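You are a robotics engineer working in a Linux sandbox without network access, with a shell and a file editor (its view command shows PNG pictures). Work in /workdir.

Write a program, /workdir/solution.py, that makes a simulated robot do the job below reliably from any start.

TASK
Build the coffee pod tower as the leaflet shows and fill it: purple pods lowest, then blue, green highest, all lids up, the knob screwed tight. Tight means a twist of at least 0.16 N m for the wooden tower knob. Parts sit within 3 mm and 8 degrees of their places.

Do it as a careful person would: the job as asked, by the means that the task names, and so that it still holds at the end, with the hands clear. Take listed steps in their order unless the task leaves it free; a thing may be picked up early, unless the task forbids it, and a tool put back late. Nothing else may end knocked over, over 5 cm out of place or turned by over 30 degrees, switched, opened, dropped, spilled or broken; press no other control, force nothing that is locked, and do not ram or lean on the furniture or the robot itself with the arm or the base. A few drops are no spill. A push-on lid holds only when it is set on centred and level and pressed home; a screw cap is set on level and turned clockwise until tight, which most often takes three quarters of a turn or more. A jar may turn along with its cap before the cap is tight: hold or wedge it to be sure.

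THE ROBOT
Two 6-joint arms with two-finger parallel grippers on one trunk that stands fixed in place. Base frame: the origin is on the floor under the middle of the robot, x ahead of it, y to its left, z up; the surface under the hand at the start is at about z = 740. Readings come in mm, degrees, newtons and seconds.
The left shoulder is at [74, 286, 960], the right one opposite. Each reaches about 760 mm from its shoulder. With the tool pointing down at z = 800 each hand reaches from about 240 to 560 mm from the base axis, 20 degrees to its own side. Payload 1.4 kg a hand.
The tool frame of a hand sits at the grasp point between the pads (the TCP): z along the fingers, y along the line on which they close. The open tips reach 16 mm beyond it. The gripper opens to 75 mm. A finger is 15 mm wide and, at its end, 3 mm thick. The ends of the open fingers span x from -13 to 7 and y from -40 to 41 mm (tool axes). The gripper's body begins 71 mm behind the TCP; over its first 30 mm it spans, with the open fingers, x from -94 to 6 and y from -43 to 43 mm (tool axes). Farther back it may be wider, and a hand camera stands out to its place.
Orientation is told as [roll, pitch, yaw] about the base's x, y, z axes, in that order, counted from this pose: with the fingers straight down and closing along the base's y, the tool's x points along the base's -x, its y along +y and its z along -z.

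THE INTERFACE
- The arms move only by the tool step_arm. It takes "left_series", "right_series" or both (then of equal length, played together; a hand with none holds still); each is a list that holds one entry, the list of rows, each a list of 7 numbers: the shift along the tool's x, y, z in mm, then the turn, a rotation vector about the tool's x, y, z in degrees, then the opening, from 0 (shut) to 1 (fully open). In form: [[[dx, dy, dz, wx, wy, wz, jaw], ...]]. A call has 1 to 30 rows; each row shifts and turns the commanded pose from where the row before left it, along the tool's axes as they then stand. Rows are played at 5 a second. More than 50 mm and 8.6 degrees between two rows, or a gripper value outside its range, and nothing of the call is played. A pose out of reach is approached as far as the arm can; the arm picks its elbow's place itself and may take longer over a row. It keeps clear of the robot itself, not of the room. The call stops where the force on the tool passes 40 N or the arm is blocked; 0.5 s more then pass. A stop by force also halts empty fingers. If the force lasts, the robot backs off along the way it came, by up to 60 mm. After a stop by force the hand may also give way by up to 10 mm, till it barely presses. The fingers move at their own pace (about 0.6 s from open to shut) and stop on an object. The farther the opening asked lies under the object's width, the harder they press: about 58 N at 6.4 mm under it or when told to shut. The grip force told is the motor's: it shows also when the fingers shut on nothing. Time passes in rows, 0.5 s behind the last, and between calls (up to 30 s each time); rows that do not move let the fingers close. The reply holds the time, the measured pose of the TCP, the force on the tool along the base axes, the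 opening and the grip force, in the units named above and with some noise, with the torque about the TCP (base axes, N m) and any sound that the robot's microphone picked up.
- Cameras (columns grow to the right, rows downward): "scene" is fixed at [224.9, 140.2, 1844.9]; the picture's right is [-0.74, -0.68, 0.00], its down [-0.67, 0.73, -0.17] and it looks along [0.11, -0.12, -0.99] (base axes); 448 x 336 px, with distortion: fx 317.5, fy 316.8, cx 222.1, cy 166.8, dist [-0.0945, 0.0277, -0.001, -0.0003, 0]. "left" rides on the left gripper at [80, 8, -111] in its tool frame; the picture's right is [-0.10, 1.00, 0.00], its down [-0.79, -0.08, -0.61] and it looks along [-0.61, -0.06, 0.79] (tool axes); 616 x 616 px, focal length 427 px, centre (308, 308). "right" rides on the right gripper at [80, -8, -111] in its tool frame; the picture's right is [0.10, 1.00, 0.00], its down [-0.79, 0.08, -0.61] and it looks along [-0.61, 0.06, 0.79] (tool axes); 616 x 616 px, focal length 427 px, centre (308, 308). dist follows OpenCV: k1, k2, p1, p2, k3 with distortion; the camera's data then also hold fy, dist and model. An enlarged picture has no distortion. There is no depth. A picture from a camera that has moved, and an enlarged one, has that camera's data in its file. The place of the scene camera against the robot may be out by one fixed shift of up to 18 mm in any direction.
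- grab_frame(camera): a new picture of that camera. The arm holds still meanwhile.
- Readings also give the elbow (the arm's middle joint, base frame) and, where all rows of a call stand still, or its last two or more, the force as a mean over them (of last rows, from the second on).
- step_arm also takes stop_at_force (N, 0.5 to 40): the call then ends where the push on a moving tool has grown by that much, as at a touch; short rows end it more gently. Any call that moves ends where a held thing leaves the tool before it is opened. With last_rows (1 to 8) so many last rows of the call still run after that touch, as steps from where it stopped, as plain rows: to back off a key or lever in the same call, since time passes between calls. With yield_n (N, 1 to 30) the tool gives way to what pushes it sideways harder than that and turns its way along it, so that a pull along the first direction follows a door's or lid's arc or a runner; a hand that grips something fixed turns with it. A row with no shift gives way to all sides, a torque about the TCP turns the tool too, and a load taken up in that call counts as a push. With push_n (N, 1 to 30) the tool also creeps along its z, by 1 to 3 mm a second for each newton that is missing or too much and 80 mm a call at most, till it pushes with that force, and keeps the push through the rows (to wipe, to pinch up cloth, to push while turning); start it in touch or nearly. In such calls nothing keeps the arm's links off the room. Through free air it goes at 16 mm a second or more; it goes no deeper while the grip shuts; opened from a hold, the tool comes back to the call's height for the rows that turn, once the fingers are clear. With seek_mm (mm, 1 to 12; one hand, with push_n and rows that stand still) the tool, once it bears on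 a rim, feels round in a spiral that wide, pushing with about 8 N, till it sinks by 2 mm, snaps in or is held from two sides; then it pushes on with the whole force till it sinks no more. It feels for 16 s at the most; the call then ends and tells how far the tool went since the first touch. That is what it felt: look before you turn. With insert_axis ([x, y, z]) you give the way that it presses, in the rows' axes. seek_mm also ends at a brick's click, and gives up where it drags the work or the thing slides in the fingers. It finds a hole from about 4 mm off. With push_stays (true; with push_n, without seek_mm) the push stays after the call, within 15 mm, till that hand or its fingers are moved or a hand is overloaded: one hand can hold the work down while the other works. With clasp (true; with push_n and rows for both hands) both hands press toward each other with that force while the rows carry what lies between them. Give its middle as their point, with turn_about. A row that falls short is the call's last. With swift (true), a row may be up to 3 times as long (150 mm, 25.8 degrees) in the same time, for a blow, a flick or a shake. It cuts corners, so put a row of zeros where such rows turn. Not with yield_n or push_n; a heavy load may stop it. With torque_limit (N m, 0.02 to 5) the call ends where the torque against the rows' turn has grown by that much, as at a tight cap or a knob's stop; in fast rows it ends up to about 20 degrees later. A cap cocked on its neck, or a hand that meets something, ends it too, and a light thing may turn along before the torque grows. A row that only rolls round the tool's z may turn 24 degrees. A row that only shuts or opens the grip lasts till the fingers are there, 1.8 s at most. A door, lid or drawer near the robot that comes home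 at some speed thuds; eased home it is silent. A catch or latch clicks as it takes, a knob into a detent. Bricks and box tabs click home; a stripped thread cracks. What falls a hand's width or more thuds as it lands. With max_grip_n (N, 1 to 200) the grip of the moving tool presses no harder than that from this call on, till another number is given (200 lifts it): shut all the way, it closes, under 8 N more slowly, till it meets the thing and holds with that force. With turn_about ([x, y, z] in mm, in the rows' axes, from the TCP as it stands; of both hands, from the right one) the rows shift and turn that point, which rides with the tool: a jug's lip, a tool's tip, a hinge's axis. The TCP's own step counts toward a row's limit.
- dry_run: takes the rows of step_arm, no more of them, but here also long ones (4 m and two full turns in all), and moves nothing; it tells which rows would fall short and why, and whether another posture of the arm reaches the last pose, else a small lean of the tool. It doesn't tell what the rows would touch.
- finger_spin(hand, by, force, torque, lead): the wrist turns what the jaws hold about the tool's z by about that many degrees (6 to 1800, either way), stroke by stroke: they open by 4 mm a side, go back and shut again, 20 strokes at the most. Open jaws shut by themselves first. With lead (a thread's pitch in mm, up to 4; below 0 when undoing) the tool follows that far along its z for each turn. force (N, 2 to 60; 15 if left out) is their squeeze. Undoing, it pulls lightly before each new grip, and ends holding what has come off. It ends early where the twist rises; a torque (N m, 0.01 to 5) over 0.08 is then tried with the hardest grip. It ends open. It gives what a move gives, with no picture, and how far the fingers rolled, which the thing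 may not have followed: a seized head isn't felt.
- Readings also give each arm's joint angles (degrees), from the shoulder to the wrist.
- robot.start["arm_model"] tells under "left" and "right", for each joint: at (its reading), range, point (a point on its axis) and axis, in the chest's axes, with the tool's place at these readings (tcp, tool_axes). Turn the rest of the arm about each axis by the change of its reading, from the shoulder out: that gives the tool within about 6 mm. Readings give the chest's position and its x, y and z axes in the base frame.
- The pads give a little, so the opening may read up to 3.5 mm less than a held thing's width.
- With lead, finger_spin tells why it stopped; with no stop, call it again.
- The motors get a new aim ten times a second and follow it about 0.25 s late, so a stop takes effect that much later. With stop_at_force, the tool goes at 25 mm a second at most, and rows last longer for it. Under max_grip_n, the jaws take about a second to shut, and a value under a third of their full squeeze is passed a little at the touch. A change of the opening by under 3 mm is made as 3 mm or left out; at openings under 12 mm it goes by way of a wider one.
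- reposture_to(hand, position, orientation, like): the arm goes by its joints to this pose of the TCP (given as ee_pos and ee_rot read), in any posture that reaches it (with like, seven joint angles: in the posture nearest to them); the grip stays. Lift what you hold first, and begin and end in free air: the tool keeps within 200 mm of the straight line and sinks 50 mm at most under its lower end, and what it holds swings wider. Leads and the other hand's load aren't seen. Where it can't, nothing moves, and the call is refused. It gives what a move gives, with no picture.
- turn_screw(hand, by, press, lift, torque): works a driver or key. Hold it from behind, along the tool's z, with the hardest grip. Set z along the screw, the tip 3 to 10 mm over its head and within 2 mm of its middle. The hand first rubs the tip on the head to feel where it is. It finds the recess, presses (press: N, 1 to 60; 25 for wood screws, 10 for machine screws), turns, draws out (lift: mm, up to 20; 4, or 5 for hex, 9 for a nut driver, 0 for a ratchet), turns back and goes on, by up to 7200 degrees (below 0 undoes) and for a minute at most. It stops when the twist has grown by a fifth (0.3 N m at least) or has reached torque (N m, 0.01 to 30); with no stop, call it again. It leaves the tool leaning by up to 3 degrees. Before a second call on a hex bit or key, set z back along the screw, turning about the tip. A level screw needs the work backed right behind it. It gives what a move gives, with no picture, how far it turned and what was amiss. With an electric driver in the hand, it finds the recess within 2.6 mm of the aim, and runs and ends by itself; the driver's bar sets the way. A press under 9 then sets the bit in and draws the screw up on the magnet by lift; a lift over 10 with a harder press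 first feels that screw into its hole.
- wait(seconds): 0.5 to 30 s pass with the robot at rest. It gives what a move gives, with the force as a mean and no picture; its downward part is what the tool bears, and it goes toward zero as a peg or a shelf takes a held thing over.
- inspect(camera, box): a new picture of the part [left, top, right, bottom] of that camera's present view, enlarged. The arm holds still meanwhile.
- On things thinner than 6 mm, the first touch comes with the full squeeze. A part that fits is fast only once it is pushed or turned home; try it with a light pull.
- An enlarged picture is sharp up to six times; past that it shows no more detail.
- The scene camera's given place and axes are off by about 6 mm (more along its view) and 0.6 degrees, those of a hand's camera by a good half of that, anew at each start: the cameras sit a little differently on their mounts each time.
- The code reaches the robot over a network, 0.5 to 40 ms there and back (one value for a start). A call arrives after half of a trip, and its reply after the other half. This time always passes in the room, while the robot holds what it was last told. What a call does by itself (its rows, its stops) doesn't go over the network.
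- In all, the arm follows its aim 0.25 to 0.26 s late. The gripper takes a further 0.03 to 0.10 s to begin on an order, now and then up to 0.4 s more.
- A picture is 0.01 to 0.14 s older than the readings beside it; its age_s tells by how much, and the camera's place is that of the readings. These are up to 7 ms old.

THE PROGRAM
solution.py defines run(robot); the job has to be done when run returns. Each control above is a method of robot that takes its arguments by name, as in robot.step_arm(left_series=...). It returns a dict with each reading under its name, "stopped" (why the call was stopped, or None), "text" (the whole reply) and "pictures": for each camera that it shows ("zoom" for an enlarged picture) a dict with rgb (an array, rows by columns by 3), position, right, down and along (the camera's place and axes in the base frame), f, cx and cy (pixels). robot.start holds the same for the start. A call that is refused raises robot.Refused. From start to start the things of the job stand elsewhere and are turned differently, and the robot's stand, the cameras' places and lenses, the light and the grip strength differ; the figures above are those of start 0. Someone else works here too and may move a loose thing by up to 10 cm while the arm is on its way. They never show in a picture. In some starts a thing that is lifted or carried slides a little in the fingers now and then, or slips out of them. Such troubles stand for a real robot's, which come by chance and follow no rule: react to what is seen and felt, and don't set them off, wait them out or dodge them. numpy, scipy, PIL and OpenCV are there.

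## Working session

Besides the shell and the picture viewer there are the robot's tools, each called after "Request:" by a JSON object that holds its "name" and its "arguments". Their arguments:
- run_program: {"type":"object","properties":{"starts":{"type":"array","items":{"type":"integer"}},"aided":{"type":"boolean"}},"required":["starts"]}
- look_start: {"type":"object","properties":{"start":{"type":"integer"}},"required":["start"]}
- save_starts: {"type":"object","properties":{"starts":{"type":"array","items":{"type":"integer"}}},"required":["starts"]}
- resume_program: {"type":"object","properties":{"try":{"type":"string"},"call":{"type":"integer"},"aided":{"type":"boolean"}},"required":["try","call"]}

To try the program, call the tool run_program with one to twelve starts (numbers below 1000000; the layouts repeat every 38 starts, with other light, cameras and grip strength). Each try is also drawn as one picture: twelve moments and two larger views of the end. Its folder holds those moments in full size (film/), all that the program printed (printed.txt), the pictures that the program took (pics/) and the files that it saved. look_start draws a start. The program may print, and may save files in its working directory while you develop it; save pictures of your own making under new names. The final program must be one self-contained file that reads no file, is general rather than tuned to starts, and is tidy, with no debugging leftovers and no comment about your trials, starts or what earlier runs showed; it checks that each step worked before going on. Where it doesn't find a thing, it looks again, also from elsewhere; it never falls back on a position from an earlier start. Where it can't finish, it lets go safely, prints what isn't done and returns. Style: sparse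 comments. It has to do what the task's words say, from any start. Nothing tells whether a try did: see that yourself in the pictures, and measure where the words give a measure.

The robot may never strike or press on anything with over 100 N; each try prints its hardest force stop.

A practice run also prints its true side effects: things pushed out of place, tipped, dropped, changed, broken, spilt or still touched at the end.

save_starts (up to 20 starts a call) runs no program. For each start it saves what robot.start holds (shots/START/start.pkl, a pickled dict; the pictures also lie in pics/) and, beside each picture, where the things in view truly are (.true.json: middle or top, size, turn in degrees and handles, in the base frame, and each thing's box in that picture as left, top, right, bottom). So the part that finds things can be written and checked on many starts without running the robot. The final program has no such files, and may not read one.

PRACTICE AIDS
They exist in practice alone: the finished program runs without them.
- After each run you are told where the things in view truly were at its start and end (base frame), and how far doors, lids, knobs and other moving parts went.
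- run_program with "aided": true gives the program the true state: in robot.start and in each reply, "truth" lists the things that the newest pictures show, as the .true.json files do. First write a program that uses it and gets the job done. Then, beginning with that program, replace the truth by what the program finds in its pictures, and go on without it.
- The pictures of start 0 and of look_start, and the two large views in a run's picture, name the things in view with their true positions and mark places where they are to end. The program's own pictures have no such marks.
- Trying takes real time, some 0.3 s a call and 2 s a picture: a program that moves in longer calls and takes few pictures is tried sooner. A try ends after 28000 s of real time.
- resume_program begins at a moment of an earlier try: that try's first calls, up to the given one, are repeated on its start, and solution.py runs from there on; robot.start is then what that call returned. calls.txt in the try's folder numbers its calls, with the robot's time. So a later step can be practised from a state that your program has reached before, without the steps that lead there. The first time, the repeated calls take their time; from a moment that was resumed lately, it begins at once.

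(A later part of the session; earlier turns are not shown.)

```bash
cd /workdir && cat src/e_map.py && cat t14.py
```

```text
STEPS = [name for colour in HUES for name in ('tier', *4 * [f'{colour} pod'], 'sleeve')] + ['washer', 'knob']
PARTS = ['foot'] + STEPS


class Survey:
    """Works out from many pictures both where things stand and how the arms differ from their readings."""

    def __init__(self, arms):
        self.arms, self.views, self.marks = arms, [], []

    def add(self, view):
        """Notes what shows in the view; view.things tells what is expected."""
        found = [thing for kind in SHAPE for thing in view.find(kind)]
        for thing in view.things:
            if not any(thing.same(other) for other in found):
                fitted, seen, share = view.follow(thing, CLOSE[thing.kind])
                if seen > .5 and share > .66:
                    found.append(fitted)
        view.found = [thing.seen_from(view.p, view.R) for thing in found]
        for thing in view.found:
            height = {'tier': RING, 'foot': 12, 'knob': 21}.get(thing.kind, thing.height)
            for p in seats(thing, RING) if thing.kind == 'tier' else [thing.point(height)]:
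                self.marks.append((len(self.views), str(thing), height, p / norm(p)))
        self.views.append(view)

    def review(self):
        """Goes through all the pictures again with the present calibration."""
        views, self.views, self.marks = self.views, [], []
        for view in views:
            self.add(view)

    def rays(self, xs):
        """Origin and direction of each mark's line of sight, with these calibrations."""
        index, _, _, rays = zip(*self.marks)
        p, R = np.zeros((len(self.views), 3)), np.zeros((len(self.views), 3, 3))
        for arm, x in zip(self.arms, xs):
            own = [k for k, view in enumerate(self.views) if view.arm is arm]
            if own:
                p[own], R[own] = arm.eye(np.array([self.views[k].q for k in own]), x)
        return p[list(index)], np.einsum('nij,nj->ni', R[list(index)], np.array(rays))

    def places(self, xs):
        p, d = self.rays(xs)
        z = TABLE + 3 + np.array([mark[2] for mark in self.marks])
        return p + d * ((z - p[:, 2]) / d[:, 2])[:, None]

    def alike(self):
        index, names = (np.array([mark[k] for mark in self.marks]) for k in (0, 1))
        return (names[:, None] == names) & (index[:, None] != index)

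    def sides(self):
        return np.array([self.views[mark[0]].arm.side for mark in self.marks])

    def search(self, pairs, which, values):
        """Tries values for some of the joint offsets, and keeps those with which the pairs of marks agree best."""
        x = np.array([arm.x for arm in self.arms])
        places = self.places(x)
        i, j = np.nonzero(np.triu(self.alike() & pairs & (apart(places[:, None], places[None]) < 130)))
        trials = np.stack(np.meshgrid(*values), -1).reshape(-1, len(values))
        scores = []
        for x[which] in trials:
            places = self.places(x)
            scores.append(np.exp(-(apart(places[i], places[j]) / 10) ** 2).sum() - .02 * np.square(x[which]).sum())
        x[which] = trials[np.argmax(scores)]
        for arm, part in zip(self.arms, x):
            arm.x = part

    def groups(self, within, together):
        """Rows that tell which marks are one and the same point."""
        places = self.places([arm.x for arm in self.arms])
        sides = self.sides()
        near = self.alike() & (apart(places[:, None], places[None]) < within) & (together | (sides[:, None] == sides))
        rows = []
        while near.any():
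            k = near.sum(1).argmax()
            row = near[k] | (np.arange(len(near)) == k)
            near[row], near[:, row] = False, False
            rows.append(row)
        return np.array(rows)

    def adjust(self, within, together=True, sure=False):
        rows = self.groups(within, together)
        group, used = np.nonzero(rows)
        heights = np.array([self.marks[row.argmax()][2] for row in rows])
        levels, doubt = np.full(len(rows), TABLE + 3), np.full(len(rows), 2.)
        prior, spread = np.tile(Arm.PRIOR, 2), np.tile(Arm.SPREAD, 2)
        ranges = norm(self.places([arm.x for arm in self.arms]) - self.rays([arm.x for arm in self.arms])[0], axis=1)[used]
        error = .25 + ranges / 800

        def misses(x):
            p, d = (part[used] for part in self.rays(x.reshape(2, -1)))
            across = np.eye(3) - d[:, :, None] * d[:, None]
            weighed = across / error[:, None, None] ** 2
            A = np.einsum('gn,nij->gij', rows[:, used] & (group == np.arange(len(rows))[:, None]), weighed) + np.outer(UP, UP) / doubt[:, None, None] ** 2
            b = np.zeros((len(rows), 3))
            np.add.at(b, group, np.einsum('nij,nj->ni', weighed, p))
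            points = np.linalg.solve(A, (b + UP * ((levels + heights) / doubt ** 2)[:, None])[..., None])[..., 0]
            return np.einsum('nij,nj->ni', across, points[group] - p), points[:, 2] - heights

        def residuals(x):
            off, bases = misses(x)
            return np.r_[(off / error[:, None]).ravel(), (bases - levels) / doubt, (x - prior) / spread]

        x, plain = np.concatenate([arm.x for arm in self.arms]), error
        for _ in range(4):
            off, bases = misses(x)
            size = norm(off, axis=1) / plain
            error = plain * np.sqrt(1 + (size / max(1.5, 2 * np.median(size))) ** 2)
            if sure:
                levels = np.where(bases > TABLE + 2, TABLE + 4, TABLE)
                doubt = .4 + np.abs(bases - levels) / 2
            x = least_squares(residuals, x, x_scale=spread, max_nfev=3).x
        for arm, part in zip(self.arms, x.reshape(2, -1)):
            arm.x = part

    def calibrate(self):
        if not self.arms[0].fitted:
            sides, wide, narrow = self.sides(), np.arange(-9, 9.1, 1.5), np.arange(-4, 4.1, .5)
            for k, arm in enumerate(self.arms):
                self.search(np.outer(sides == arm.side, sides == arm.side), np.s_[k, 3:6], [(-2.5, 0, 2.5), wide, wide])
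            self.adjust(20, False)
            self.search(sides[:, None] != sides, np.s_[:, 0], [narrow, narrow])
            self.adjust(20)
        self.adjust(12)
        self.adjust(9, sure=True)
        for arm in self.arms:
            arm.fitted = True
        for view in self.views:
            view.settle()

    def things(self, back=np.inf):
        """The parts before the line back that the newest pictures bear out best."""
        guesses = []
        for view in self.views[::-1]:
            for thing in view.found:
                thing = thing.set_in(view.p, view.R)
                ray = thing.point(thing.height) - view.p
                p = at(view.p + ray * (TABLE + 3 + thing.height - view.p[2]) / ray[2], TABLE + 3)
                if thing.kind == 'foot':
                    p = at(thing.p, TABLE)
                if p[0] < back and not any(str(other) == str(thing) and apart(other.p, p) < 14 for other in guesses):
                    guesses.append(Thing(thing.kind, p, turn(2, rad(bearing(thing.R[:, 0]))), thing.colour))
        scores = []
        for thing in guesses:
            shares, places = [], []
            for view in self.views[::-1]:
                view.things = [other for other in guesses if apart(other.p, thing.p) > other.radius + thing.radius]
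                if len(shares) < 5 and apart(view.p, thing.p) < 1.6 * (view.p[2] - TABLE):
                    fitted, seen, share = view.follow(thing, LOOSE[thing.kind])
                    if seen > .5:
                        shares.append(share)
                        if share > .6:
                            places.append(fitted)
            weights = .65 ** np.arange(len(shares))
            scores.append(weights @ shares / (weights.sum() + .3))
            if places:
                thing.take_pose(places[0])
        things = []
        for k in np.argsort(scores)[::-1]:
            thing = guesses[k]
            free = all(apart(thing.p, other.p) > .7 * (thing.radius + other.radius) for other in things)
            if scores[k] > .33 and free and [str(other) for other in things].count(str(thing)) < PARTS.count(str(thing)):
                things.append(thing)
        return things


class Ground:
    """Finds the two square trays by their colours."""
    STEP, HALF, RIM = 4., 173., 8.

    def __init__(self, views, things):
        low, high = at(AREA[0], TABLE + 2), at(AREA[1], TABLE + 2)
        layers = {}
        for view in views:
            for thing in things:
                view.hide(thing.skin() if thing.kind != 'foot' else thing.p + thing.radius * ROUND, 5)
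            image, valid = view.flat(low, high, self.STEP)
            view.settle()
            layers.setdefault(view.arm, []).append(np.ma.array(np.diff(np.log(image + 8)), mask=~np.dstack([valid, valid])))
        left, right = (np.ma.median(np.ma.array(stack), 0) for stack in layers.values())
        right += np.ma.median((left - right).reshape(-1, 2), 0).filled(0)
        tint = np.ma.mean(np.ma.array([left, right]), 0)
        self.points = low + self.STEP * np.stack([*np.indices(tint.shape[:2])[::-1], np.zeros(tint.shape[:2])], -1)
        outside = np.array([apart(self.points, thing.p) - thing.radius for thing in things])
        misses = []
        for kind in ('pod', 'tier', 'foot'):
            around = outside[[thing.kind == kind for thing in things]].min(0)
            misses.append(norm(tint.data - np.ma.median(tint[(around > 4) & (around < 14)], 0).data, axis=2))
        sort = np.where(np.min(misses, 0) < .15, np.argmin(misses, 0), 2)
        known = ~tint.mask[..., 0]
        self.trays = [self.square(np.float32(known * ((sort == k) - .4)), np.median([thing.p for thing in things if thing.kind == kind], 0))
                      for k, kind in enumerate(('pod', 'tier'))]
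        self.front, self.back = (np.min([p[0] for p, _ in self.trays]) + d for d in (-self.HALF, self.HALF))

    def square(self, member, near):
        offsets = self.STEP * np.moveaxis(np.indices((111, 111))[::-1] - 55, 0, -1)
        turns = turn(2, rad(np.arange(-8, 8.1)))[:, :2, :2]
        scores = []
        for R in turns:
            out = np.abs(offsets @ R).max(-1) - self.HALF
            scores.append(cv2.filter2D(member, -1, -np.tanh(out / 3) * np.exp(-(out / 25) ** 2)) * (apart(self.points, near) < 150))
        k, row, column = np.unravel_index(np.argmax(scores), np.shape(scores))
        return self.points[row, column, :2], turns[k]

    def outside(self, p):
        """How far p lies outside the nearer tray."""
        return np.min([np.abs((p[..., :2] - middle) @ R).max(-1) for middle, R in self.trays], 0) - self.HALF

    def level(self, p):
        return TABLE + 4 * (self.outside(p) < 0)

    def rim(self, p):
        return np.abs(self.outside(p) + self.RIM / 2) - self.RIM / 2

    def room(self, p):
        """Radius of the level ground round p, on a tray or between the two."""
        (right, _), (left, _) = self.trays
        between = np.min([p[..., 0] - self.front + 20, self.back - p[..., 0], p[..., 1] - right[1], left[1] - p[..., 1]], 0)
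        return np.where(self.outside(p) < 0, self.rim(p), np.minimum(self.rim(p), between))
from vw import *
rows=[]
for d in sorted(glob.glob('runs/03[3-8]*')):
    run=d.split('/')[1]; get,LOG,ST=views(run)
    if not ST or ST[0]['step']: continue
    pods=[Thing(*t) for t in ST[0]['loose'] if t[0]=='pod']
    if run=='038_start42': [t for t in pods if apart(t.p,[379,-94])<9][0].colour='purple'
    n0=[k for k,l in enumerate(LOG) if l['n']<=ST[0]['n']]
    for k in n0:
        v=get(k); v.arm.x=[LOG[j] for j in n0 if LOG[j]['arm']==v.arm.name][-1]['x']; v.arm.fitted=True; v.settle(); v.things=pods
        for t in pods:
            if not v.shows(t.skin()).any() or apart(t.p,v.p)>1.8*(v.p[2]-790): continue
            f,seen,s=v.follow(t,CLOSE['pod'],[(7,4,2)],False)
            if seen>.45 and s>.62:
                def col(radii):
                    P=f.p+np.concatenate([r*heading(np.arange(0,360,7.5))+45*UP for r in radii])@f.R.T
                    return v.sample(v.project(P))[0][v.shows(P)&~v.covered(P,f)]
                lid,ring,inner=col((17,18,23)),col((PRINT,)),col((3,6,9,12))
                if min(len(lid),len(ring),len(inner))>5:
                    rows.append((run,k,v.arm.name,t.colour,tuple(t.p[:2].round()),norm(f.point(45)-v.p),(v.p[2]-790)/norm(f.point(45)-v.p),np.median(lid,0),np.median(ring,0),np.percentile(inner,90,0),np.median(v.image[:300].reshape(-1,3),0)))
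pickle.dump(rows,open('cols.pkl','wb')); print(len(rows))
```

```bash
cd /workdir && sed -n 1,470p src/f_job.py
```

```text
# How a part is held: the height on it, the tool's point there, opening, force, the part's width and the tool's tilts.
Grasp = namedtuple('Grasp', 'height point opening force width tilts')
GRASP = {
    'pod': Grasp(43, (-2, 0, 0), 64, 12, 49.6, (0, -10, -20, -30, -40)),
    'sleeve': Grasp(33, (0, 0, 5), 36, 15, 19.1, (-20, -30, -40)),
    'washer': Grasp(2.5, (1.5, 0, 13), 44, 15, 24.8, (0, -10, -20)),
    'knob': Grasp(21, (1, 0, 4), 54, 30, 33.8, (0, -10, -20, -30)),
    'tier': Grasp(3, (7, 0, 16), 56, 200, 44.2, (-40,)),
}
# A part that is only shifted on the table may be taken with more tilts.
TILTS = (20, 10, 0, -10, -20, -30, -40, -46, -52)
# A fallen part is taken across its axis with a tilt that leaves room to swing it up.
SWINGS = (30, 25, 15, 0, -15, -30, -40, -45)
ACROSS = {
    'pod': [Grasp(43, (1, 0, 8), 64, 12, 49.6, SWINGS)],
    'sleeve': [Grasp(height, (2, 0, 10), 36, 15, 19.1, SWINGS) for height in (9, 31)],
    'washer': [Grasp(4, (1.5, 0, 13), 44, 15, 24.8, SWINGS)],
    'knob': [Grasp(18, (1, 0, 8), 54, 30, 33.8, SWINGS)],
}
LID_DOWN = Grasp(25, (1, 0, 8), 64, 8, 39.5, SWINGS)
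Plan = namedtuple('Plan', 'cost arm thing grasp stance')
YAWS = np.arange(-180, 180, 10.)
HOVER, SITE, TIGHT, PATIENCE = 50., 410., .33, 45
# Bearing, radius, twist and tilt of the first pictures, all taken from above the post.
SURVEY = [(-25, 280, 0, 0), (-52, 290, -12, 0), (-48, 400, 25, -18), (-15, 400, -25, -18), (-25, 220, 35, 5),
          (5, 280, 0, 0), (15, 400, 20, -18), (35, 300, -40, 0), (15, 220, 10, 5), (58, 250, 0, 2)]
# Outward and sideways shifts by which a part feels for its hole.
FEEL = [(0, 0), (-2.5, 0), (2.5, 0), (0, 2.2), (0, -2.2), (-4.5, 0)]
# Outward shifts, sideways shifts and twists that ease a part over the post's taper, and tips that free it where it jams.
NUDGES = [(-1.7, 0, 0), (1.7, 0, 0), (0, 0, 4), (0, 0, -4), (0, 1.4, 0), (0, -1.4, 0)]
TIPS = [(0, 0, 0), (2, 0, 0), (0, 2, 0), (-2, 0, 0), (0, -2, 0)]
# How a load may have sunk, tipped and turned in the fingers.
SLIPS = [(0, 0, 0), (0, 0, 2.5), (0, 0, -2.5), (4, 0, 0), (0, 6, 0), (0, -6, 0), (8, 0, 0), (0, 13, 0), (0, -13, 0), (4, 8, 0), (4, -8, 0), (13, 0, 0)]
# How far a seated part may seem to be aside, too high and tipped.
SEATED = {'pod': (4, 4, 7), 'sleeve': (8, 8, 7), 'washer': (7, 6, 7), 'knob': (7, 13, 10), 'tier': (0, 0, 0)}
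# How far a fit may shift and turn a part that has been put in.
PLACED = {'pod': (3, 3, 2, 3, 3, .01), 'sleeve': (2, 2, 2, .5, .5, .01), 'washer': (2, 2, 2, .5, .5, .01),
          'knob': (2, 2, 5, 3, 3, .01), 'tier': (4, 4, 2, .3, .3, 3)}
ANGLES = [(-105, 0), (-60, 0), (-45, -30), (0, -40), (45, -30), (0, 20), (60, 0), (105, 0)]


def grips(thing):
    """Grasps with sets of stances from which the thing can be taken; within a set it comes to sit alike in the hand."""
    grasp, axis = GRASP[thing.kind], thing.R[:, 2]
    if thing.kind == 'tier':
        rings = seats(thing, grasp.height)
        yaws = bearing(thing.p - rings) + np.arange(-45, 46, 15)[:, None]
        return [(grasp, stances(rings + 2.5 * heading(yaw), grasp.point, yaw, tilt)) for yaw in yaws for tilt in grasp.tilts]
    ways = [(grasp._replace(tilts=TILTS), YAWS)]
    if thing.fallen():
        grasps = [LID_DOWN] if thing.kind == 'pod' and thing.lean() > 135 else ACROSS[thing.kind]
        sides = bearing(axis) + np.arange(-90, 270, 10).reshape(2, -1)
        ways = [(grasp, yaws[np.abs(heading(yaws + 90) @ axis) < .1]) for grasp in grasps for yaws in sides]
        if abs(axis[2]) < .3:
            by_ends = Grasp(thing.height / 2, (1, 0, 8), thing.height + 18, 10, thing.height - 1, (0, -20))
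            ways.append((by_ends, bearing(axis) + np.array([90, -90])))
    return [(grasp, stances(thing.point(grasp.height), grasp.point, yaws, tilt)) for grasp, yaws in ways for tilt in grasp.tilts]


def regrip(thing, stance):
    """The stance that matches the planned one, now that the thing's place is known better."""
    options = np.concatenate([options for _, options in grips(thing)])
    misses = norm(options[:, :3] - stance[:3], axis=1) + np.abs(wrap(options[:, 3:] - stance[3:])) @ [.5, 10]
    if misses.min() > 10:
        raise Trouble(f'the {thing} has been moved')
    return options[misses.argmin()]


def landings(load, target):
    """Stances that bring the load to the target."""
    tilt = deg(np.arctan2(load.R[0, 2], -load.R[2, 2]))
    if load.kind == 'tier':
        return stances(target.p, load.p, bearing(target.R[:, 0]) - bearing(aim(0, tilt) @ load.R[:, 0]) + np.arange(0, 360, 90), tilt)
    return stances(target.p, load.p, YAWS, tilt)


def crossing(lines):
    """The shift of the post that several views bear out together, leaning toward the last one."""
    across, scores = map(np.array, zip(*lines))
    shifts = np.mgrid[-12:12.1:.5, -12:12.1:.5].reshape(2, -1).T
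    near = scores * (np.abs((shifts @ across.T[:2])[..., None] - ASIDE) < 1.2)
    near = near[np.argmax(np.log(near.max(2) + .1).sum(1) - norm(shifts, axis=1) / 30)]
    if near.max(1).min() < 1.5 or np.median(near.max(1) / scores.max(1)) < .9:
        raise Trouble('the post is not where it was')
    offsets = ASIDE[near.argmax(1)]
    shift = np.linalg.solve(across.T @ across + .005 * np.eye(3), across.T @ offsets)
    return shift + .6 * across[-1] * (offsets[-1] - across[-1] @ shift)


class Job:
    def __init__(self, robot):
        self.robot = robot
        self.arms = self.left, self.right = [Planner(robot, name) for name in ('left', 'right')]
        # A part that has been let go, dropped or missed is unseen till a picture shows it again.
        self.loose, self.tower, self.unseen, self.ghosts = [], [], [], []
        self.ground = self.site = None
        self.out = list(self.arms)
        self.doubt = self.tight = False
        self.patience, self.misses = PATIENCE, 0
        self.rng = np.random.default_rng(0)

    # What is known

    def foot(self):
        return next((thing for thing in self.tower + self.loose if thing.kind == 'foot'), None)

    def solids(self, but=None):
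        solids = [solid for thing in self.tower + self.loose + self.unseen if thing is not but for solid in thing.solids()]
        return solids if self.foot() else solids + [(*AREA.mean(0), 900, TIP - 4)]

    def missing(self):
        return Counter(PARTS) - Counter(str(thing) for thing in self.tower + self.loose + [arm.load for arm in self.arms])

    def due(self):
        """The parts that the tower still lacks, in their order."""
        parts = list(PARTS)
        for thing in self.tower:
            parts.remove(str(thing))
        return parts

    def top(self):
        """The highest tier, or the foot, with what stands on it."""
        return self.tower[max(k for k, thing in enumerate(self.tower) if thing.kind in ('foot', 'tier')):]

    def threaded(self, thing):
        return bool(self.tower) and apart(thing.p, self.tower[0].p) < 12

    def places(self, name):
        """Where the next part of this name belongs."""
        top, foot, (colour, _, kind) = self.top(), self.tower[0], name.rpartition(' ')
        if colour:
            return [Thing(kind, p, colour=colour) for p in seats(top[0], DISC) if all(apart(p, thing.p) > 20 for thing in top)]
        below = [thing for thing in top if thing.kind != 'pod'][-1]
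        return [Thing(kind, at(foot.p, below.p[2] + (16 if below is foot else below.height)), foot.R)]

    def level(self, points):
        """Height of the highest thing under each point."""
        z = self.ground.level(points)
        for x, y, r, top in [solid for thing in self.tower + self.loose for solid in thing.solids()]:
            z = np.maximum(z, top * (r > 12) * (apart(points, [x, y]) < r))
        return z

    def floor(self):
        """Points on which a dropped thing may have come to lie."""
        points = self.ground.points.reshape(-1, 3)
        points = points[(points[:, 0] > self.ground.front - 45) & (points[:, 0] < self.ground.back + 60)]
        points[:, 2] = self.level(points)
        return points

    def hinders(self, p, thing):
        """Whether the thing at p would be in the way of the foot or of the work at the tower."""
        foot = self.foot()
        way = np.linspace(foot.p, foot.p if self.tower else self.site, 15)
        return apart(p[..., None, :], way).min(-1) < foot.radius + thing.radius + (26 if thing.height > 30 else 6)

    # Moving and looking

    def park(self, arm):
        arm.travel(arm.unpolar([65 * arm.side, 200, 1010, 0, 0]), self.solids())
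        self.out.remove(arm)

    def move(self, arm, stance):
        for other in [other for other in self.out if other is not arm]:
            self.park(other)
        self.out = [arm]
        arm.travel(stance, self.solids())

    def look(self, arm, p=None, *wishes):
        """A picture from where the arm is, or of the point p."""
        if p is not None:
            self.move(arm, arm.viewpoint(p, self.solids(), *wishes))
        arm.play([], rest=1)
        held = [arm.load.set_in(*arm.tool())] if arm.load else []
        return View(arm, self.robot.grab_frame(camera=arm.name)['pictures'][arm.name], self.tower + self.loose + held)

    def nearest(self, p):
        return min(self.arms, key=lambda arm: apart(p, arm.base))

    def explore(self):
        survey = Survey(self.arms)
        for arm in self.arms:
            arm.anchor()
        for arm in self.arms:
            for angle, radius, twist, tilt in SURVEY:
                with suppress(Trouble):
                    self.move(arm, arm.unpolar([angle * arm.side, radius, 1000, twist * arm.side, tilt]))
                    survey.add(self.look(arm))
        survey.calibrate()
        survey.review()
        survey.calibrate()
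        self.loose = survey.things()
        self.search(PARTS[:3])
        self.ground = Ground(survey.views, self.loose)
        Planner.rear = self.ground.back + 25
        for arm in self.arms[::-1]:
            things = sorted((thing for thing in self.loose if thing.kind in ('pod', 'tier')), key=lambda thing: abs(apart(thing.p, arm.base) - 340))
            for thing, angles in zip(cycle(things[:2]), ANGLES):
                with suppress(Trouble):
                    view = self.look(arm, thing.point(20), *angles, 210)
                    survey.add(view)
                    self.refresh(view)
        survey.calibrate()
        self.loose = survey.things(self.ground.back + 40)
        with suppress(Trouble):
            self.search(PARTS)
        self.search(PARTS[:1])

    def fresh(self, view, name, but=None, **where):
        """Things of this name in the view that aren't on the map."""
        found = [thing for thing in view.find(name.split()[-1], **where) if str(thing) == name]
        return [thing for thing in found if not any(thing.same(other) for other in self.tower + self.loose if other is not but)
                and (not self.ground or thing.p[0] < self.ground.back + 40)]

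    def refresh(self, view, wanted=None):
        """Follows up the loose things in view that have been moved, and the wanted one to the millimetre."""
        for thing in list(self.loose):
            spread = LEANING if thing.lean() > 4 else CLOSE[thing.kind]
            least = .42 if thing.fallen() else .5
            fitted, seen, share = view.follow(thing, spread)
            if thing is wanted and share <= least:
                fitted, seen, share = view.squint(thing, spread)
            if seen > .3 and share > least:
                if thing is wanted:
                    thing.take_pose(fitted)
            elif seen > .5 or thing is wanted:
                view.things.remove(thing)
                found = self.fresh(view, str(thing), thing, near=thing.p, within=130)
                if found:
                    thing.take_pose(min(found, key=lambda other: apart(other.p, thing.p)))
                    thing.take_pose(view.follow(thing, CLOSE[thing.kind])[0])
                elif thing is wanted:
                    self.lose(thing)
                    raise Trouble(f'the {thing} is not where it was')
                view.things.append(thing)

    def lose(self, thing):
        self.loose.remove(thing)
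        self.unseen.append(thing)

    def sweep(self, first=()):
        """Views of these places and then of the whole table; missing parts that stand upright in them are mapped."""
        grid = [np.array([x, y, TABLE]) for k, x in enumerate((330, 530)) for y in np.arange(-400, 700, 175)[::1 - 2 * k]]
        for p in [*first, *(p + [*self.rng.uniform(-50, 50, 2), 0] for p in 2 * grid)]:
            try:
                view = self.look(self.nearest(p), p, self.rng.uniform(-45, 45), 0, 270)
            except Trouble:
                continue
            self.refresh(view)
            for name, count in self.missing().items():
                self.loose += self.fresh(view, name)[:count]
            yield view

    def search(self, names):
        views = self.sweep()
        while lacking := Counter(names) - Counter(map(str, self.loose)):
            if not next(views, None):
                raise Trouble(f'no {next(iter(lacking))} is to be found')

    def examine(self, guess):
        """The thing as it shows from two sides, if it's there."""
        p, floor = guess.middle(), self.floor()
        views = [self.look(self.nearest(p), p, twist, -20) for twist in (50, -50)]
        found = [view.tumbled(guess, floor[apart(floor, p) < 22]) for view in views]
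        if sum(guesses[0][1] for guesses in found if guesses) < .95:
            return None
        best, least = None, .55
        for thing, _ in found[0] + found[1]:
            for start in [thing] + [thing.flipped()] * (thing.kind in ('pod', 'knob')):
                fitted, = views[0].fit([start], TUMBLED, (11, 7, 4, 3, 2), views[1:])
                share = np.mean([view.follow(fitted, (1.5, 1.5, 1.5, .5, .5, .5), [(4, 3, 2)])[2] for view in views])
                if share > least and not any(map(fitted.same, self.tower + self.loose)):
                    best, least = fitted, share
        return best.flipped() if best and best.kind in ('sleeve', 'washer') and best.lean() > 90 else best

    def hunt(self, lost):
        """Looks for a part that may lie anyhow, first round the place where it was lost."""
        count, guesses, tried = self.missing()[str(lost)], [], list(self.ghosts)
        around = lost.p + np.concatenate([[0 * UP], 60 * heading(np.arange(0, 360, 120)), 170 * heading(np.arange(30, 360, 60))])
        for k, view in enumerate(self.sweep(np.c_[around[:, :2], self.level(around)])):
            if self.missing()[str(lost)] < count:
                return
            guesses = [(guess, score) for guess, score in guesses + view.tumbled(lost, self.floor())
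                       if score > .4 and all(apart(guess.middle(), p) > 15 for p in tried)]
            guess, score = max(guesses, key=lambda pair: pair[1], default=(None, 0))
            if score > .55 - .015 * k:
                tried.append(guess.middle())
                with suppress(Trouble):
                    if thing := self.examine(guess):
                        return self.loose.append(thing)
        self.ghosts = []
        self.patience -= PATIENCE / 3
        raise Trouble(f'no {lost} is to be found')

    def align(self, view, but=None):
        """How far the top of the tower seems shifted in this view; nought where it doesn't show well."""
        top = [thing for thing in self.top() if thing is not but]
        fitted = view.fit(top, (3, 3, 1.5, .05, .05, .3), (7, 4, 2))
        seen, share = np.transpose([view.match(thing) for thing in fitted])
        return (fitted[-1].p - top[-1].p) * (seen.sum() > .3 and seen @ share > .45 * seen.sum())

    # Planning

    def entry(self, target):
        """How far above the target a part first meets what takes it."""
        return TIP - target.p[2] if self.threaded(target) else 9.

    def landing(self, arm, load, targets, least=3.):
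        """Cost, stance and target of the best way to set the load down."""
        ways = []
        for target in targets:
            # The post ends in the hand before a sleeve is down; from there the sleeve slides.
            short = max(TIP - 96 - target.p[2], 0) if load.kind == 'sleeve' and self.threaded(target) else 0
            options = lifted(landings(load, target), short)
            cost, k = arm.rate(options, self.solids(), GRASP[load.kind].opening, self.entry(target) - short + 22, 0, least)
            ways.append((cost, lifted(options[k], -short), target))
        return min(ways, key=lambda way: way[0])

    def resting(self, arm, load, opening, spots):
        """Cost and stance with which the load is laid down: upright, nearly so, or else on its side."""
        best, ways = (np.inf, None), []
        for tilt in range(-55, 41, 5):
            R = aim(0, tilt) @ load.R
            lean = deg(np.arccos(abs(R[2, 2]) if load.kind in ('sleeve', 'washer') else R[2, 2]))
            if lean < 17 or 70 < lean < 115 and load.height > 25:
                ways.append((lean / 4 if lean < 17 else 25 + abs(lean - 85) / 8 + abs(tilt + 10) / 15, tilt, load.laid(0 * UP, R).middle()))
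        for extra, tilt, middle in sorted(ways, key=lambda way: way[0]):
            if spots and extra + 5 < best[0]:
                options = np.concatenate([stances(spot.p + middle, load.middle(), YAWS[::2], tilt) for spot in spots])
                cost, k = arm.rate(options, self.solids(), opening, HOVER, extra + np.arange(len(options)) / 100)
                best = min(best, (cost, options[k]), key=lambda way: way[0])
        return best

    def plan(self, thing, targets=None):
        """The best way to bring the thing with one grip to one of the targets, or else to any free spot."""
        best, in_tower = Plan(np.inf, None, thing, None, None), bool(targets) and targets[0].p[2] > TABLE + 12
        for arm in self.arms:
            spots = targets or self.spots(thing, [arm], 110)
            for grasp, options in grips(thing):
                if in_tower and options[0, 4] not in GRASP[thing.kind].tilts:
                    continue
                p, R = pose(options)
                tips = np.array([p + R @ [x, y * (grasp.opening / 2 + 2), 16] for x in (-5, 7) for y in np.linspace(-1, 1, 9)])
                rim = np.maximum(self.ground.rim(tips), 2 * (tips[..., 2] - TABLE - 9)).min(0)
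                snag = np.where(in_tower & (rim < 1), np.inf, np.clip(8 - rim, 0, None) * (.7 if in_tower else 1.5))
                cost, k = arm.rate(options, self.solids(thing), grasp.opening, self.rise(thing), snag)
                if cost < best.cost:
                    load = thing.seen_from(*pose(options[k]))
                    cost += (self.landing(arm, load, targets) if targets else self.resting(arm, load, grasp.opening, spots))[0]
                    if cost < best.cost:
                        best = Plan(cost, arm, thing, grasp, options[k])
        return best

    def rise(self, thing):
        return max(HOVER, self.entry(thing) + 22)

    def spots(self, thing, arms, room=45):
        """Free places for the thing that are handy for these arms, the best first."""
        points = self.ground.points[::2, ::2].reshape(-1, 3).copy()
        points[:, 2] = self.ground.level(points)
        radius = max(thing.radius, .7 * thing.height)
        free = np.min([apart(points, other.middle()) - other.radius for other in self.loose + self.tower if other is not thing], 0) - radius
        margin = np.minimum(self.ground.room(points) - radius, free - 4)
        cost = np.clip([room - free, 125 + room - apart(points, self.site), 10 - margin], 0, None).T @ [1 / 15, 1 / 25, 1]
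        for arm in arms:
            cost += np.square((apart(points, arm.base) - 350) / 120)
        good = (margin > 1) & ~self.hinders(points, thing) & (norm(points - thing.p, axis=1) > 40)
        chosen = []
        while good.any() and len(chosen) < 12:
            p = points[good][cost[good].argmin()]
            chosen.append(Thing(thing.kind, p, turn(2, rad(bearing(thing.R[:, 0]))), thing.colour))
            good &= apart(points, p) > 35
        return chosen

    # Handling

    def holds(self, arm):
        if arm.load and arm.opening() < .6 * GRASP[arm.load.kind].width:
            load, arm.load = arm.load.set_in(*arm.tool()), None
            self.unseen.append(load.moved(at(load.middle(), self.level(load.middle())), np.eye(3)))
            self.doubt |= bool(self.tower) and apart(load.p, self.site) < 130 + load.radius
            arm.grip(40)
        return bool(arm.load)

    def keeps(self, arm):
        load = arm.load
        if not self.holds(arm):
            raise Trouble(f'the {load} has slipped out')

    def take(self, plan):
        _, arm, thing, grasp, stance = plan
        awry = thing.fallen() or self.threaded(thing)
        distance = 200 + 45 * (self.misses % 3)
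        self.misses += 1
        arm.shunned.append((stance, 2))
        self.refresh(self.look(arm, thing.middle(), .6 * arm.polar(stance)[3], -10, distance), None if awry else thing)
        arm.grip(grasp.opening, 200)
        self.move(arm, lifted(regrip(thing, stance), HOVER))
        arm.trim(1.5, tries=2)
        if not self.threaded(thing):
            self.refresh(self.look(arm), thing)
        p, R = pose(regrip(thing, stance))
        try:
            arm.go(p + HOVER * UP, R)
            if arm.sink(p, R) > (9 if thing.fallen() else 5):
                raise Trouble(f'the fingers met something over the {thing}')
            if abs(arm.grip(0, grasp.force) - grasp.width) > 3:
                raise Trouble(f'the {thing} is not held properly')
        except Trouble:
            if awry:
                self.ghosts += [thing.middle()] * bool(arm.opening() < 3)
                self.lose(thing)
            arm.grip(grasp.opening)
            arm.go(p + HOVER * UP, R)
            raise
        now, axes = arm.tool()
        arm.load = thing.seen_from(now + axes[:, 1] * ((p - now) @ axes[:, 1]), axes)
        self.loose.remove(thing)
        self.misses = 0
        arm.go(p + self.rise(thing) * UP, R, 14)

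    def gauge(self, view):
        """How the load sits in the hand, if the picture shows that."""
        arm, best, least = view.arm, None, .42
        p, R = arm.tool(view.q)
        pads = R @ GRASP[arm.load.kind].point
        for drop, tilt, yaw in SLIPS:
            if least < .68 and (arm.load.kind == 'tier' or not yaw):
                swing = turn(2, rad(yaw)) @ spin(tilt * R[:, 1])
                guess = arm.load.set_in(p + pads - swing @ pads - drop * UP, swing @ R)
                held, _, share = view.follow(guess, (3, 3, 3, 2, 2, 2), [(5, 3, 2), (10, 7, 4, 3, 2)], False)
                if share > least:
                    best, least = held.seen_from(p, R), share + .06
        return best

    def sight(self, arm, hover, target):
        """How far the post stands from its place, as it shows while the hand moves across it."""
        lines, loads = [], []
        if target.kind == 'sleeve':
            # Right over the post, the camera would see little more than its tip.
            hover = hover + np.array([*hover[4] / 2 * heading(hover[3]), 0, 0])
        for side in (1, -1, 0):
            options = hover + side * np.arange(80, -1, -10)[:, None] * [*heading(hover[3] + 90), 0, 0]
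            stance = options[np.argmax(arm.reach(options) > 3)]
            if lines:
                arm.go(*pose(stance))
            else:
                self.move(arm, stance)
            arm.trim(2, True, 2 - len(lines) % 2)
            self.keeps(arm)
            view = self.look(arm)
            load = self.gauge(view)
            loads += [load] * bool(load)
            view.hide((load or arm.load).set_in(*arm.tool()).skin())
            lines.append(view.post(self.tower[0], target.p[2]))
        self.doubt = True
        if not loads:
            raise Trouble(f'the {arm.load} sits badly in the hand')
        loads = [load for load in loads if norm(load.p - loads[-1].p) < 1.5]
        arm.load = arm.load.moved(np.mean([load.p for load in loads], 0), Rot.from_matrix([load.R for load in loads]).mean().as_matrix())
        return crossing(lines)

    def exact(self, arm, hover, target, in_tower):
        """The tool's pose that brings the load to the target, as both show from above it."""
        if in_tower and target.kind in ('tier', 'sleeve'):
            shift = self.sight(arm, hover, target)
        else:
            self.move(arm, hover)
            arm.trim(1.5, True, 3)
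```

```bash
cd /workdir && sed -n 470,909p src/f_job.py
```

```text
            arm.trim(1.5, True, 3)
            self.keeps(arm)
            view = self.look(arm)
            arm.load = self.gauge(view) or arm.load
            shift = self.align(view) if in_tower else 0
        R = arm.tool()[1]
        R = spin(deg(np.cross(R @ arm.load.R[:, 2], target.R[:, 2]))) @ R
        if target.kind == 'tier':
            R = turn(2, rad(wrap(bearing(target.R[:, 0]) - bearing(R @ arm.load.R[:, 0]), 90))) @ R
        return target.p + shift - R @ arm.load.p, R

    def enter(self, arm, p, R, depth):
        """Feels round p, where the load meets what takes it, till it goes in; returns where it did."""
        side = at(R[:, 1], 0)
        for k, (out, across) in enumerate(FEEL):
            q = p + out * np.cross(side, UP) + across * side
            arm.go(q + (12 if k else 22) * UP, R)
            arm.sink(q + 4 * UP, R)
            arm.trim()
            if arm.sink(q - (depth + .5) * UP, R, 4, 4) < depth / 2 + .5:
                return q
            arm.go(at(arm.tool(arm.goal)[0], p[2] + 10), R)
        raise Trouble(f'the {arm.load} did not go in')

    def square(self, arm, p, R, taper):
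        """Works the load over the post's taper, keeping each small shift or twist that lets it sink deeper."""
        side = at(R[:, 1], 0)
        moves = cycle(move for move in NUDGES if arm.load.kind == 'tier' or not move[2])
        move, best, least = np.zeros(3), np.zeros(3), np.inf
        for k in range(15):
            out, across, twist = best + move
            axes = turn(2, rad(twist)) @ R
            q = p + out * np.cross(side, UP) + across * side + (R - axes) @ arm.load.p
            if k:
                arm.go(at(q, taper + 13), axes, 8)
            arm.sink(at(q, taper + 4), axes)
            arm.trim(.4)
            left = arm.sink(at(q, taper - 14), axes, 3, 4)
            if left < 3:
                return
            if left < least - .8:
                best, least = best + move, left
                if k:
                    continue
            move = np.array(next(moves))
        raise Trouble(f'the {arm.load} does not go onto the square of the post')

    def thread(self, arm, z, longest):
        """Slides the load down the post to the height z; where it jams, backs off, rights it and tips it another way."""
        for tip in [None] + TIPS:
            if tip:
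                arm.load = self.gauge(self.look(arm)) or arm.load
                p, R = arm.tool()
                held = arm.load.set_in(p, R)
                R = spin(tip + deg(np.cross(held.R[:, 2], UP))) @ R
                arm.go(held.p + 8 * UP - R @ arm.load.p, R, 8)
                arm.trim(.6, tries=3)
            if arm.slide(z - arm.tool(arm.goal)[1][2] @ arm.load.p, longest) < 10:
                return
        raise Trouble(f'the {arm.load} sticks on the post')

    def lower(self, arm, target, p, R):
        """Brings the load down as far as the hand can."""
        entry, kind = self.entry(target), target.kind
        p = self.enter(arm, p + entry * UP, R, 4.5 if kind == 'knob' else 9) - entry * UP
        if kind in ('tier', 'sleeve'):
            self.square(arm, p, R, p[2] + entry - 20)
        if kind in ('tier', 'sleeve', 'washer'):
            self.thread(arm, (p + R @ arm.load.p)[2] - .5 + (kind == 'sleeve') * max(entry - 96, 0), 6 if kind == 'washer' else 12)

    def put(self, arm, targets, in_tower=False):
        """Sets the load down at one of the targets."""
        cost, stance, target = self.landing(arm, arm.load, targets, 1.2)
        if np.isinf(cost):
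            raise Trouble(f'the {target} cannot be set down')
        rise = self.entry(target) + 22
        p, R = self.exact(arm, lifted(stance, rise), target, in_tower)
        try:
            if in_tower:
                arm.shunned.append((stance, 1))
                self.doubt = True
                self.lower(arm, target, p, R)
                self.doubt = False
            else:
                arm.go(p + rise * UP, R)
                arm.sink(p - .5 * UP, R)
            self.keeps(arm)
            arm.load = None
            (self.unseen if in_tower else self.loose).append(target)
            arm.grip(GRASP[target.kind].opening)
        finally:
            now, axes = arm.tool(arm.goal)
            arm.go(at(now, p[2] + rise), axes)
            arm.trim(3, True, 3)

    def shift(self, things, targets=None):
        """Moves one of the things to a free spot from which it can get to the targets; tells whether there was a way."""
        for thing in things:
            for spot in self.spots(thing, self.arms):
                if not targets or self.plan(spot, targets).arm:
                    plan = self.plan(thing, [spot])
                    if plan.arm:
                        self.take(plan)
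                        self.put(plan.arm, [spot])
                        return True
        return False

    def make_room(self, thing):
        """Moves a neighbour of a hemmed-in thing away."""
        near = [other for other in self.loose if other is not thing and other.kind != 'foot' and not other.fallen()
                and apart(other.p, thing.p) < other.radius + 110]
        if not self.shift(sorted(near, key=lambda other: apart(other.p, thing.p) - other.radius)):
            raise Trouble(f'there is no way to get at the {thing}')

    def lay(self, arm):
        """Lays the load down on a free spot, as upright as the arm can."""
        opening = arm.opening() + 12
        cost, stance = self.resting(arm, arm.load, opening, self.spots(arm.load.set_in(*arm.tool()), [arm], 110))
        if np.isinf(cost):
            raise Trouble(f'the {arm.load} cannot be laid down')
        self.move(arm, lifted(stance, HOVER))
        arm.trim(1.5, True, 3)
        self.keeps(arm)
        arm.sink(*pose(lifted(stance, -1)))
        self.unseen.append(arm.load.set_in(*arm.tool()))
        arm.load = None
        arm.grip(opening)
        arm.go(*pose(lifted(stance, HOVER)))

    def stand_up(self, thing):
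        """Picks a fallen part up to be laid down afresh."""
        plan = self.plan(thing)
        if plan.arm:
            self.take(plan)
        else:
            self.make_room(thing)

    def perch(self, view, target):
        """The part as it shows at or over its place in the tower."""
        shift = 0 if target.kind == 'tier' else self.align(view)
        for dz in np.arange(6 * (target.kind == 'knob'), self.entry(target), 6):
            fitted, seen, share = view.follow(target.moved(target.p + shift + dz * UP), PLACED[target.kind])
            if seen > .3 and share > .55:
                return fitted.moved(fitted.p - shift)

    def confirm(self, target):
        """Whether the part shows at its place; it's then mapped as a part of the tower, or as loose if it sits wrongly."""
        arm, kind, wrong = (self.out or self.arms)[0], target.kind, []
        for wish in [None] * (kind in ('pod', 'washer', 'knob')) + [(0, -10, 220), (45, -10, 220), (-45, -10, 220)]:
            view = self.look(arm, target.point(target.height), *wish) if wish else self.look(arm)
            if not (fitted := self.perch(view, target)):
                continue
            # A picture tells least about the distance along its line of sight.
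            off, sight = fitted.p - target.p, (target.p - view.p) / norm(target.p - view.p)
            sure = off - .6 * (off @ sight) * sight
            if kind == 'tier' and abs(off[2]) < 4:
                self.shift_tower(target, fitted)
                target.p, target.R = at(fitted.p, target.p[2]), turn(2, rad(bearing(fitted.R[:, 0])))
            elif (np.abs([norm(sure[:2]), sure[2], fitted.lean()]) < SEATED[kind]).all():
                target.p = target.p + at(sure, 0) * (kind == 'pod')
            else:
                wrong.append(fitted)
                if len(wrong) < 2:
                    continue
                break
            self.tower.append(target)
            self.doubt |= kind == 'sleeve'
            return True
        if wrong:
            self.loose.append(wrong[-1] if kind == 'pod' else wrong[-1].moved(at(target.p, wrong[-1].p[2])))
            raise Trouble(f'the {target} sits wrongly')
        return False

    def trace(self, thing):
        """Finds an unseen part: at its place in the tower, or else anywhere."""
        name = str(thing)
        if self.missing()[name]:
            places = self.places(name) if self.tower and name == self.due()[0] else []
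            if not any(self.confirm(place) for place in places if apart(place.p, thing.p) < 40):
                if self.doubt:
                    return self.locate()
                self.hunt(thing)
        self.unseen.remove(thing)

    # The foot

    def at_post(self, p, twist=0., back=0., tilt=-40.):
        yaw = bearing(p - self.left.base) + twist
        return np.array([*at(p - back * heading(yaw), TIP - 57), yaw, tilt])

    def reach_post(self, foot):
        arm, planned = self.left, foot.p
        arm.grip(44, 200)
        self.move(arm, self.at_post(foot.p, 0, 70, -25))
        self.refresh(self.look(arm), foot)
        if apart(planned, foot.p) > 8:
            raise Trouble('the foot has been moved')
        arm.go(*pose(self.at_post(foot.p, 0, 30)), 12)
        arm.trim(2, True, 3)
        arm.go(*pose(self.at_post(foot.p)), 12)
        arm.trim(.8)

    def leave_post(self, p):
        self.left.grip(44)
        self.left.go(*pose(self.at_post(p)), 12)
        self.left.go(*pose(self.at_post(p, 0, 70, -25)), 14)

    def carry_foot(self, foot):
        """Takes the foot by its post and sets it down where both arms can work at it."""
        arm = self.left
        self.reach_post(foot)
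        try:
            if not POST - 1.5 < arm.grip(0, 200) < 1.5 * POST:
                raise Trouble('the post is not between the fingers')
            start = pose(self.at_post(foot.p))
            arm.go(start[0] + 35 * UP, start[1], 8)
            arm.trim(6, True, 4)
            for p in np.linspace(foot.p, self.site, int(apart(foot.p, self.site) / 45) + 2)[1:]:
                arm.steer(*arm.tool(arm.goal), .5)
                arm.go(*pose(lifted(self.at_post(p), 35)), 10)
            lag = arm.lag
            # The arm may count as blocked when the foot lands.
            with suppress(Trouble):
                for part in np.linspace(.8, 0, 5):
                    arm.lag = lag * min(2 * part, 1)
                    arm.go(*pose(lifted(self.at_post(self.site), max(70 * part - 35, 0))), 3)
        finally:
            foot.p = at(arm.tool()[0], TABLE)
            self.leave_post(foot.p)

    def feel_post(self, foot):
        """Tells by the post's width in four directions how its faces are turned."""
        arm, yaws, widths = self.left, [], []
        self.reach_post(foot)
        for twist in (-33, -11, 11, 33):
            arm.go(*pose(self.at_post(foot.p, twist)), 14)
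            arm.trim(.8)
            widths.append(arm.grip(0, 15))
            yaws.append(bearing(arm.tool()[1][:, 1]))
            arm.grip(30)
        self.leave_post(foot.p)
        angles = np.arange(0, 90, .25)
        misses = POST * np.abs(heading(np.array(yaws) - angles[:, None])).sum(-1) - widths
        best = misses.std(1).argmin()
        if np.abs(misses[best]).max() > 1.2:
            raise Trouble('the post does not feel square')
        foot.R = turn(2, rad(angles[best]))

    def choose_site(self):
        points = self.ground.points.reshape(-1, 3)
        room = self.ground.room(points)
        good = (self.ground.outside(points) > 0) & (room > 82) & (apart(points, self.left.base) > 300)
        if not good.any():
            raise Trouble('there is no room for the tower')
        self.site = at(points[good][np.argmin(np.abs(points[good, 0] - SITE) - self.ground.rim(points[good]))], TABLE)

    # The steps

    def set_foot(self):
        foot = self.foot()
        self.refresh(self.look(self.left, foot.point(10), 0, -10, 260), foot)
        strays = [thing for thing in self.loose if thing is not foot and self.hinders(thing.p, thing)]
        if strays:
            if not self.shift(strays):
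                self.make_room(strays[0])
        elif apart(foot.p, self.site) > 14:
            self.carry_foot(foot)
        else:
            self.feel_post(foot)
            self.refresh(self.look(self.left), foot)
            foot.p = self.site = at(foot.p, TABLE)
            self.loose.remove(foot)
            self.tower.append(foot)

    def add(self, name):
        targets = self.places(name)
        things = [thing for thing in self.loose if str(thing) == name]
        if not things:
            return self.hunt(targets[0])
        things = [thing for thing in things if thing.p[2] > TABLE + 12] or things
        plan = min((self.plan(thing, targets) for thing in things), key=lambda plan: plan.cost + apart(plan.thing.p, self.site) / 150)
        if plan.arm and self.misses % 3 < 2:
            self.take(plan)
            return self.put(plan.arm, targets, True)
        things.sort(key=lambda thing: apart(thing.p, self.site))
        if not self.shift(things, targets):
            self.misses += 1
            self.make_room(things[0])

    def stroke(self, arm, way):
        """Turns the knob along the way, and where it gets stiff, on degree by degree; tells whether it withstood the twist."""
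        with suppress(Trouble):
            arm.play(arm.solve(*pose(way)), torque_limit=.2)
            return False
        p, R = arm.tool(arm.goal)
        for angle in range(1, 21):
            arm.play([arm.solve(p, turn(2, -rad(angle)) @ R)], rest=1)
            if arm.twist() > TIGHT:
                return True
        return False

    def tighten(self):
        """Turns the knob clockwise, stroke by stroke, till it is down and twice withstands the twist."""
        arm, knob = self.left, next(thing for thing in self.tower if thing.kind == 'knob')
        twists = np.linspace(60, -60, 31)
        arcs = np.array([stances(knob.point(23), (1, 0, 0), bearing(knob.p - arm.base) + twists, tilt) for tilt in (-10, -15, -20, -25, -30)])
        reach = np.minimum(arm.reach(lifted(arcs, 12)), arm.reach(lifted(arcs, 32)) + 2) > 4
        k = np.argmax(reach.sum(1))
        arc = arcs[k][reach[k]]
        if len(arc) < 8:
            raise Trouble('the knob is out of reach')
        arm.grip(50, 200)
        self.move(arm, lifted(arc[0], 32))
        height, firm = 7., 0
        for _ in range(40):
            arm.trim(1.2, True, 4)
            view = self.look(arm)
            shift = self.align(view, knob)
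            fitted, _, share = view.follow(knob.moved(knob.p + shift + height * UP), (1, 1, 2, 1, 1, .01), painted=False)
            if share > .5:
                height = np.clip(fitted.p[2] - knob.p[2] - shift[2], 0, 9)
            self.tight = firm >= 2 and height < 3
            if self.tight or firm > 4:
                break
            way = arc + [*shift + (height - 4) * UP, 0, 0]
            arm.sink(*pose(way[0]))
            arm.trim()
            try:
                if abs(arm.grip(0, 200) - GRASP['knob'].width) > 3:
                    self.doubt = True
                    raise Trouble('the knob is not between the fingers')
                firm = firm + 1 if self.stroke(arm, lifted(way[1:], arm.stance()[2] - way[0, 2] - 2)) else 0
            finally:
                arm.grip(50)
            done = np.abs(wrap(way[:, 3] - arm.stance()[3])).argmin()
            arm.play(arm.solve(*pose(lifted(way[:done + 1:2][::-1], 4))))
        arm.go(*pose(lifted(arc[0], 32)))
        self.doubt = True
        if not self.tight:
            self.patience -= PATIENCE / 3
            raise Trouble('the knob does not go down and get tight')

    def locate(self):
        """Finds the tower again where it may have been pushed, and looks whether its top pods are still there."""
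        top = self.top()
        if top[0].kind == 'foot':
            self.loose, self.tower, self.doubt = self.loose + self.tower, [], False
            return
        for wishes in ((0, -10, 240), (40, -10, 290), (-40, -10, 350)):
            view = self.look(self.left, top[0].point(20), *wishes)
            view.things, best, least = [], None, .5
            for p in [top[0].p] + view.spot('disc', top[0].p[2], top[0].p, 130)[:2]:
                for yaw in (0, 10, -10, 20, -20, 30, -30, 40, -40):
                    if least < .7:
                        group = [thing.seen_from(top[0].p, np.eye(3)).set_in(p, turn(2, rad(yaw))) for thing in top]
                        view.things = view.fit(group, (5, 5, .5, .05, .05, 5), (9, 5, 3, 2))
                        seen, share = np.transpose([view.match(thing) for thing in view.things])
                        if seen @ share > least * seen.sum():
                            best, least = view.things, seen @ share / seen.sum()
            if best:
                view.things = best
                self.shift_tower(top[0], best[0])
                for thing, fitted in zip(top, best):
                    _, seen, share = view.follow(fitted, CLOSE[thing.kind])
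                    if thing.kind == 'pod' and seen > .4 and share < .5:
                        self.tower.remove(thing)
                        self.unseen.append(thing)
                return
        raise Trouble('the tower is not to be found')

    def shift_tower(self, part, fitted):
        """Moves the whole tower on the map so that this part of it stands as fitted."""
        p, R = at(part.p, 0), turn(2, rad(wrap(bearing(fitted.R[:, 0]) - bearing(part.R[:, 0]), 90)))
        for thing in self.tower:
            thing.take_pose(thing.seen_from(p, np.eye(3)).set_in(at(fitted.p, 0), R))
        self.site, self.doubt = self.tower[0].p, False

    def step(self):
        loaded = [arm for arm in self.arms if self.holds(arm)]
        fallen = [thing for thing in self.loose if thing.fallen()]
        if loaded:
            self.lay(loaded[0])
        elif self.unseen:
            self.trace(self.unseen[-1])
        elif self.doubt:
            self.locate()
        elif fallen:
            self.stand_up(fallen[0])
        elif not self.tower:
            self.set_foot()
        elif self.due():
            self.add(self.due()[0])
        else:
            self.tighten()

    def build(self):
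        height = 0
        while self.due() or self.doubt or not self.tight:
            if len(self.tower) > height:
                height, self.patience, self.left.shunned, self.right.shunned = len(self.tower), PATIENCE, [], []
            self.patience -= 1
            if self.patience < 0:
                raise Trouble('it gets no further')
            try:
                self.step()
            except (Trouble, self.robot.Refused) as trouble:
                print(f'Trying again: {trouble}')

    def work(self):
        self.explore()
        self.choose_site()
        self.build()

    def let_go(self, arm):
        """Lays the load down, or else lowers it till something bears it."""
        with suppress(Trouble):
            self.lay(arm)
        if self.holds(arm):
            p, R = arm.tool(arm.goal)
            with suppress(Trouble):
                arm.sink(at(p, TABLE), R)
            arm.load = None
            arm.grip(arm.opening() + 12)
            arm.go(p, R)

    def withdraw(self):
        for arm in list(self.out):
            with suppress(Trouble, self.robot.Refused):
                if self.holds(arm):
                    self.let_go(arm)
                self.park(arm)


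def run(robot):
    job = Job(robot)
    try:
        job.work()
    except Exception as reason:
        print(f'Not finished ({reason}). Still to do: {", ".join(job.due() + ["the last look" if job.tight else "tightening the knob"])}')
    job.withdraw()
```

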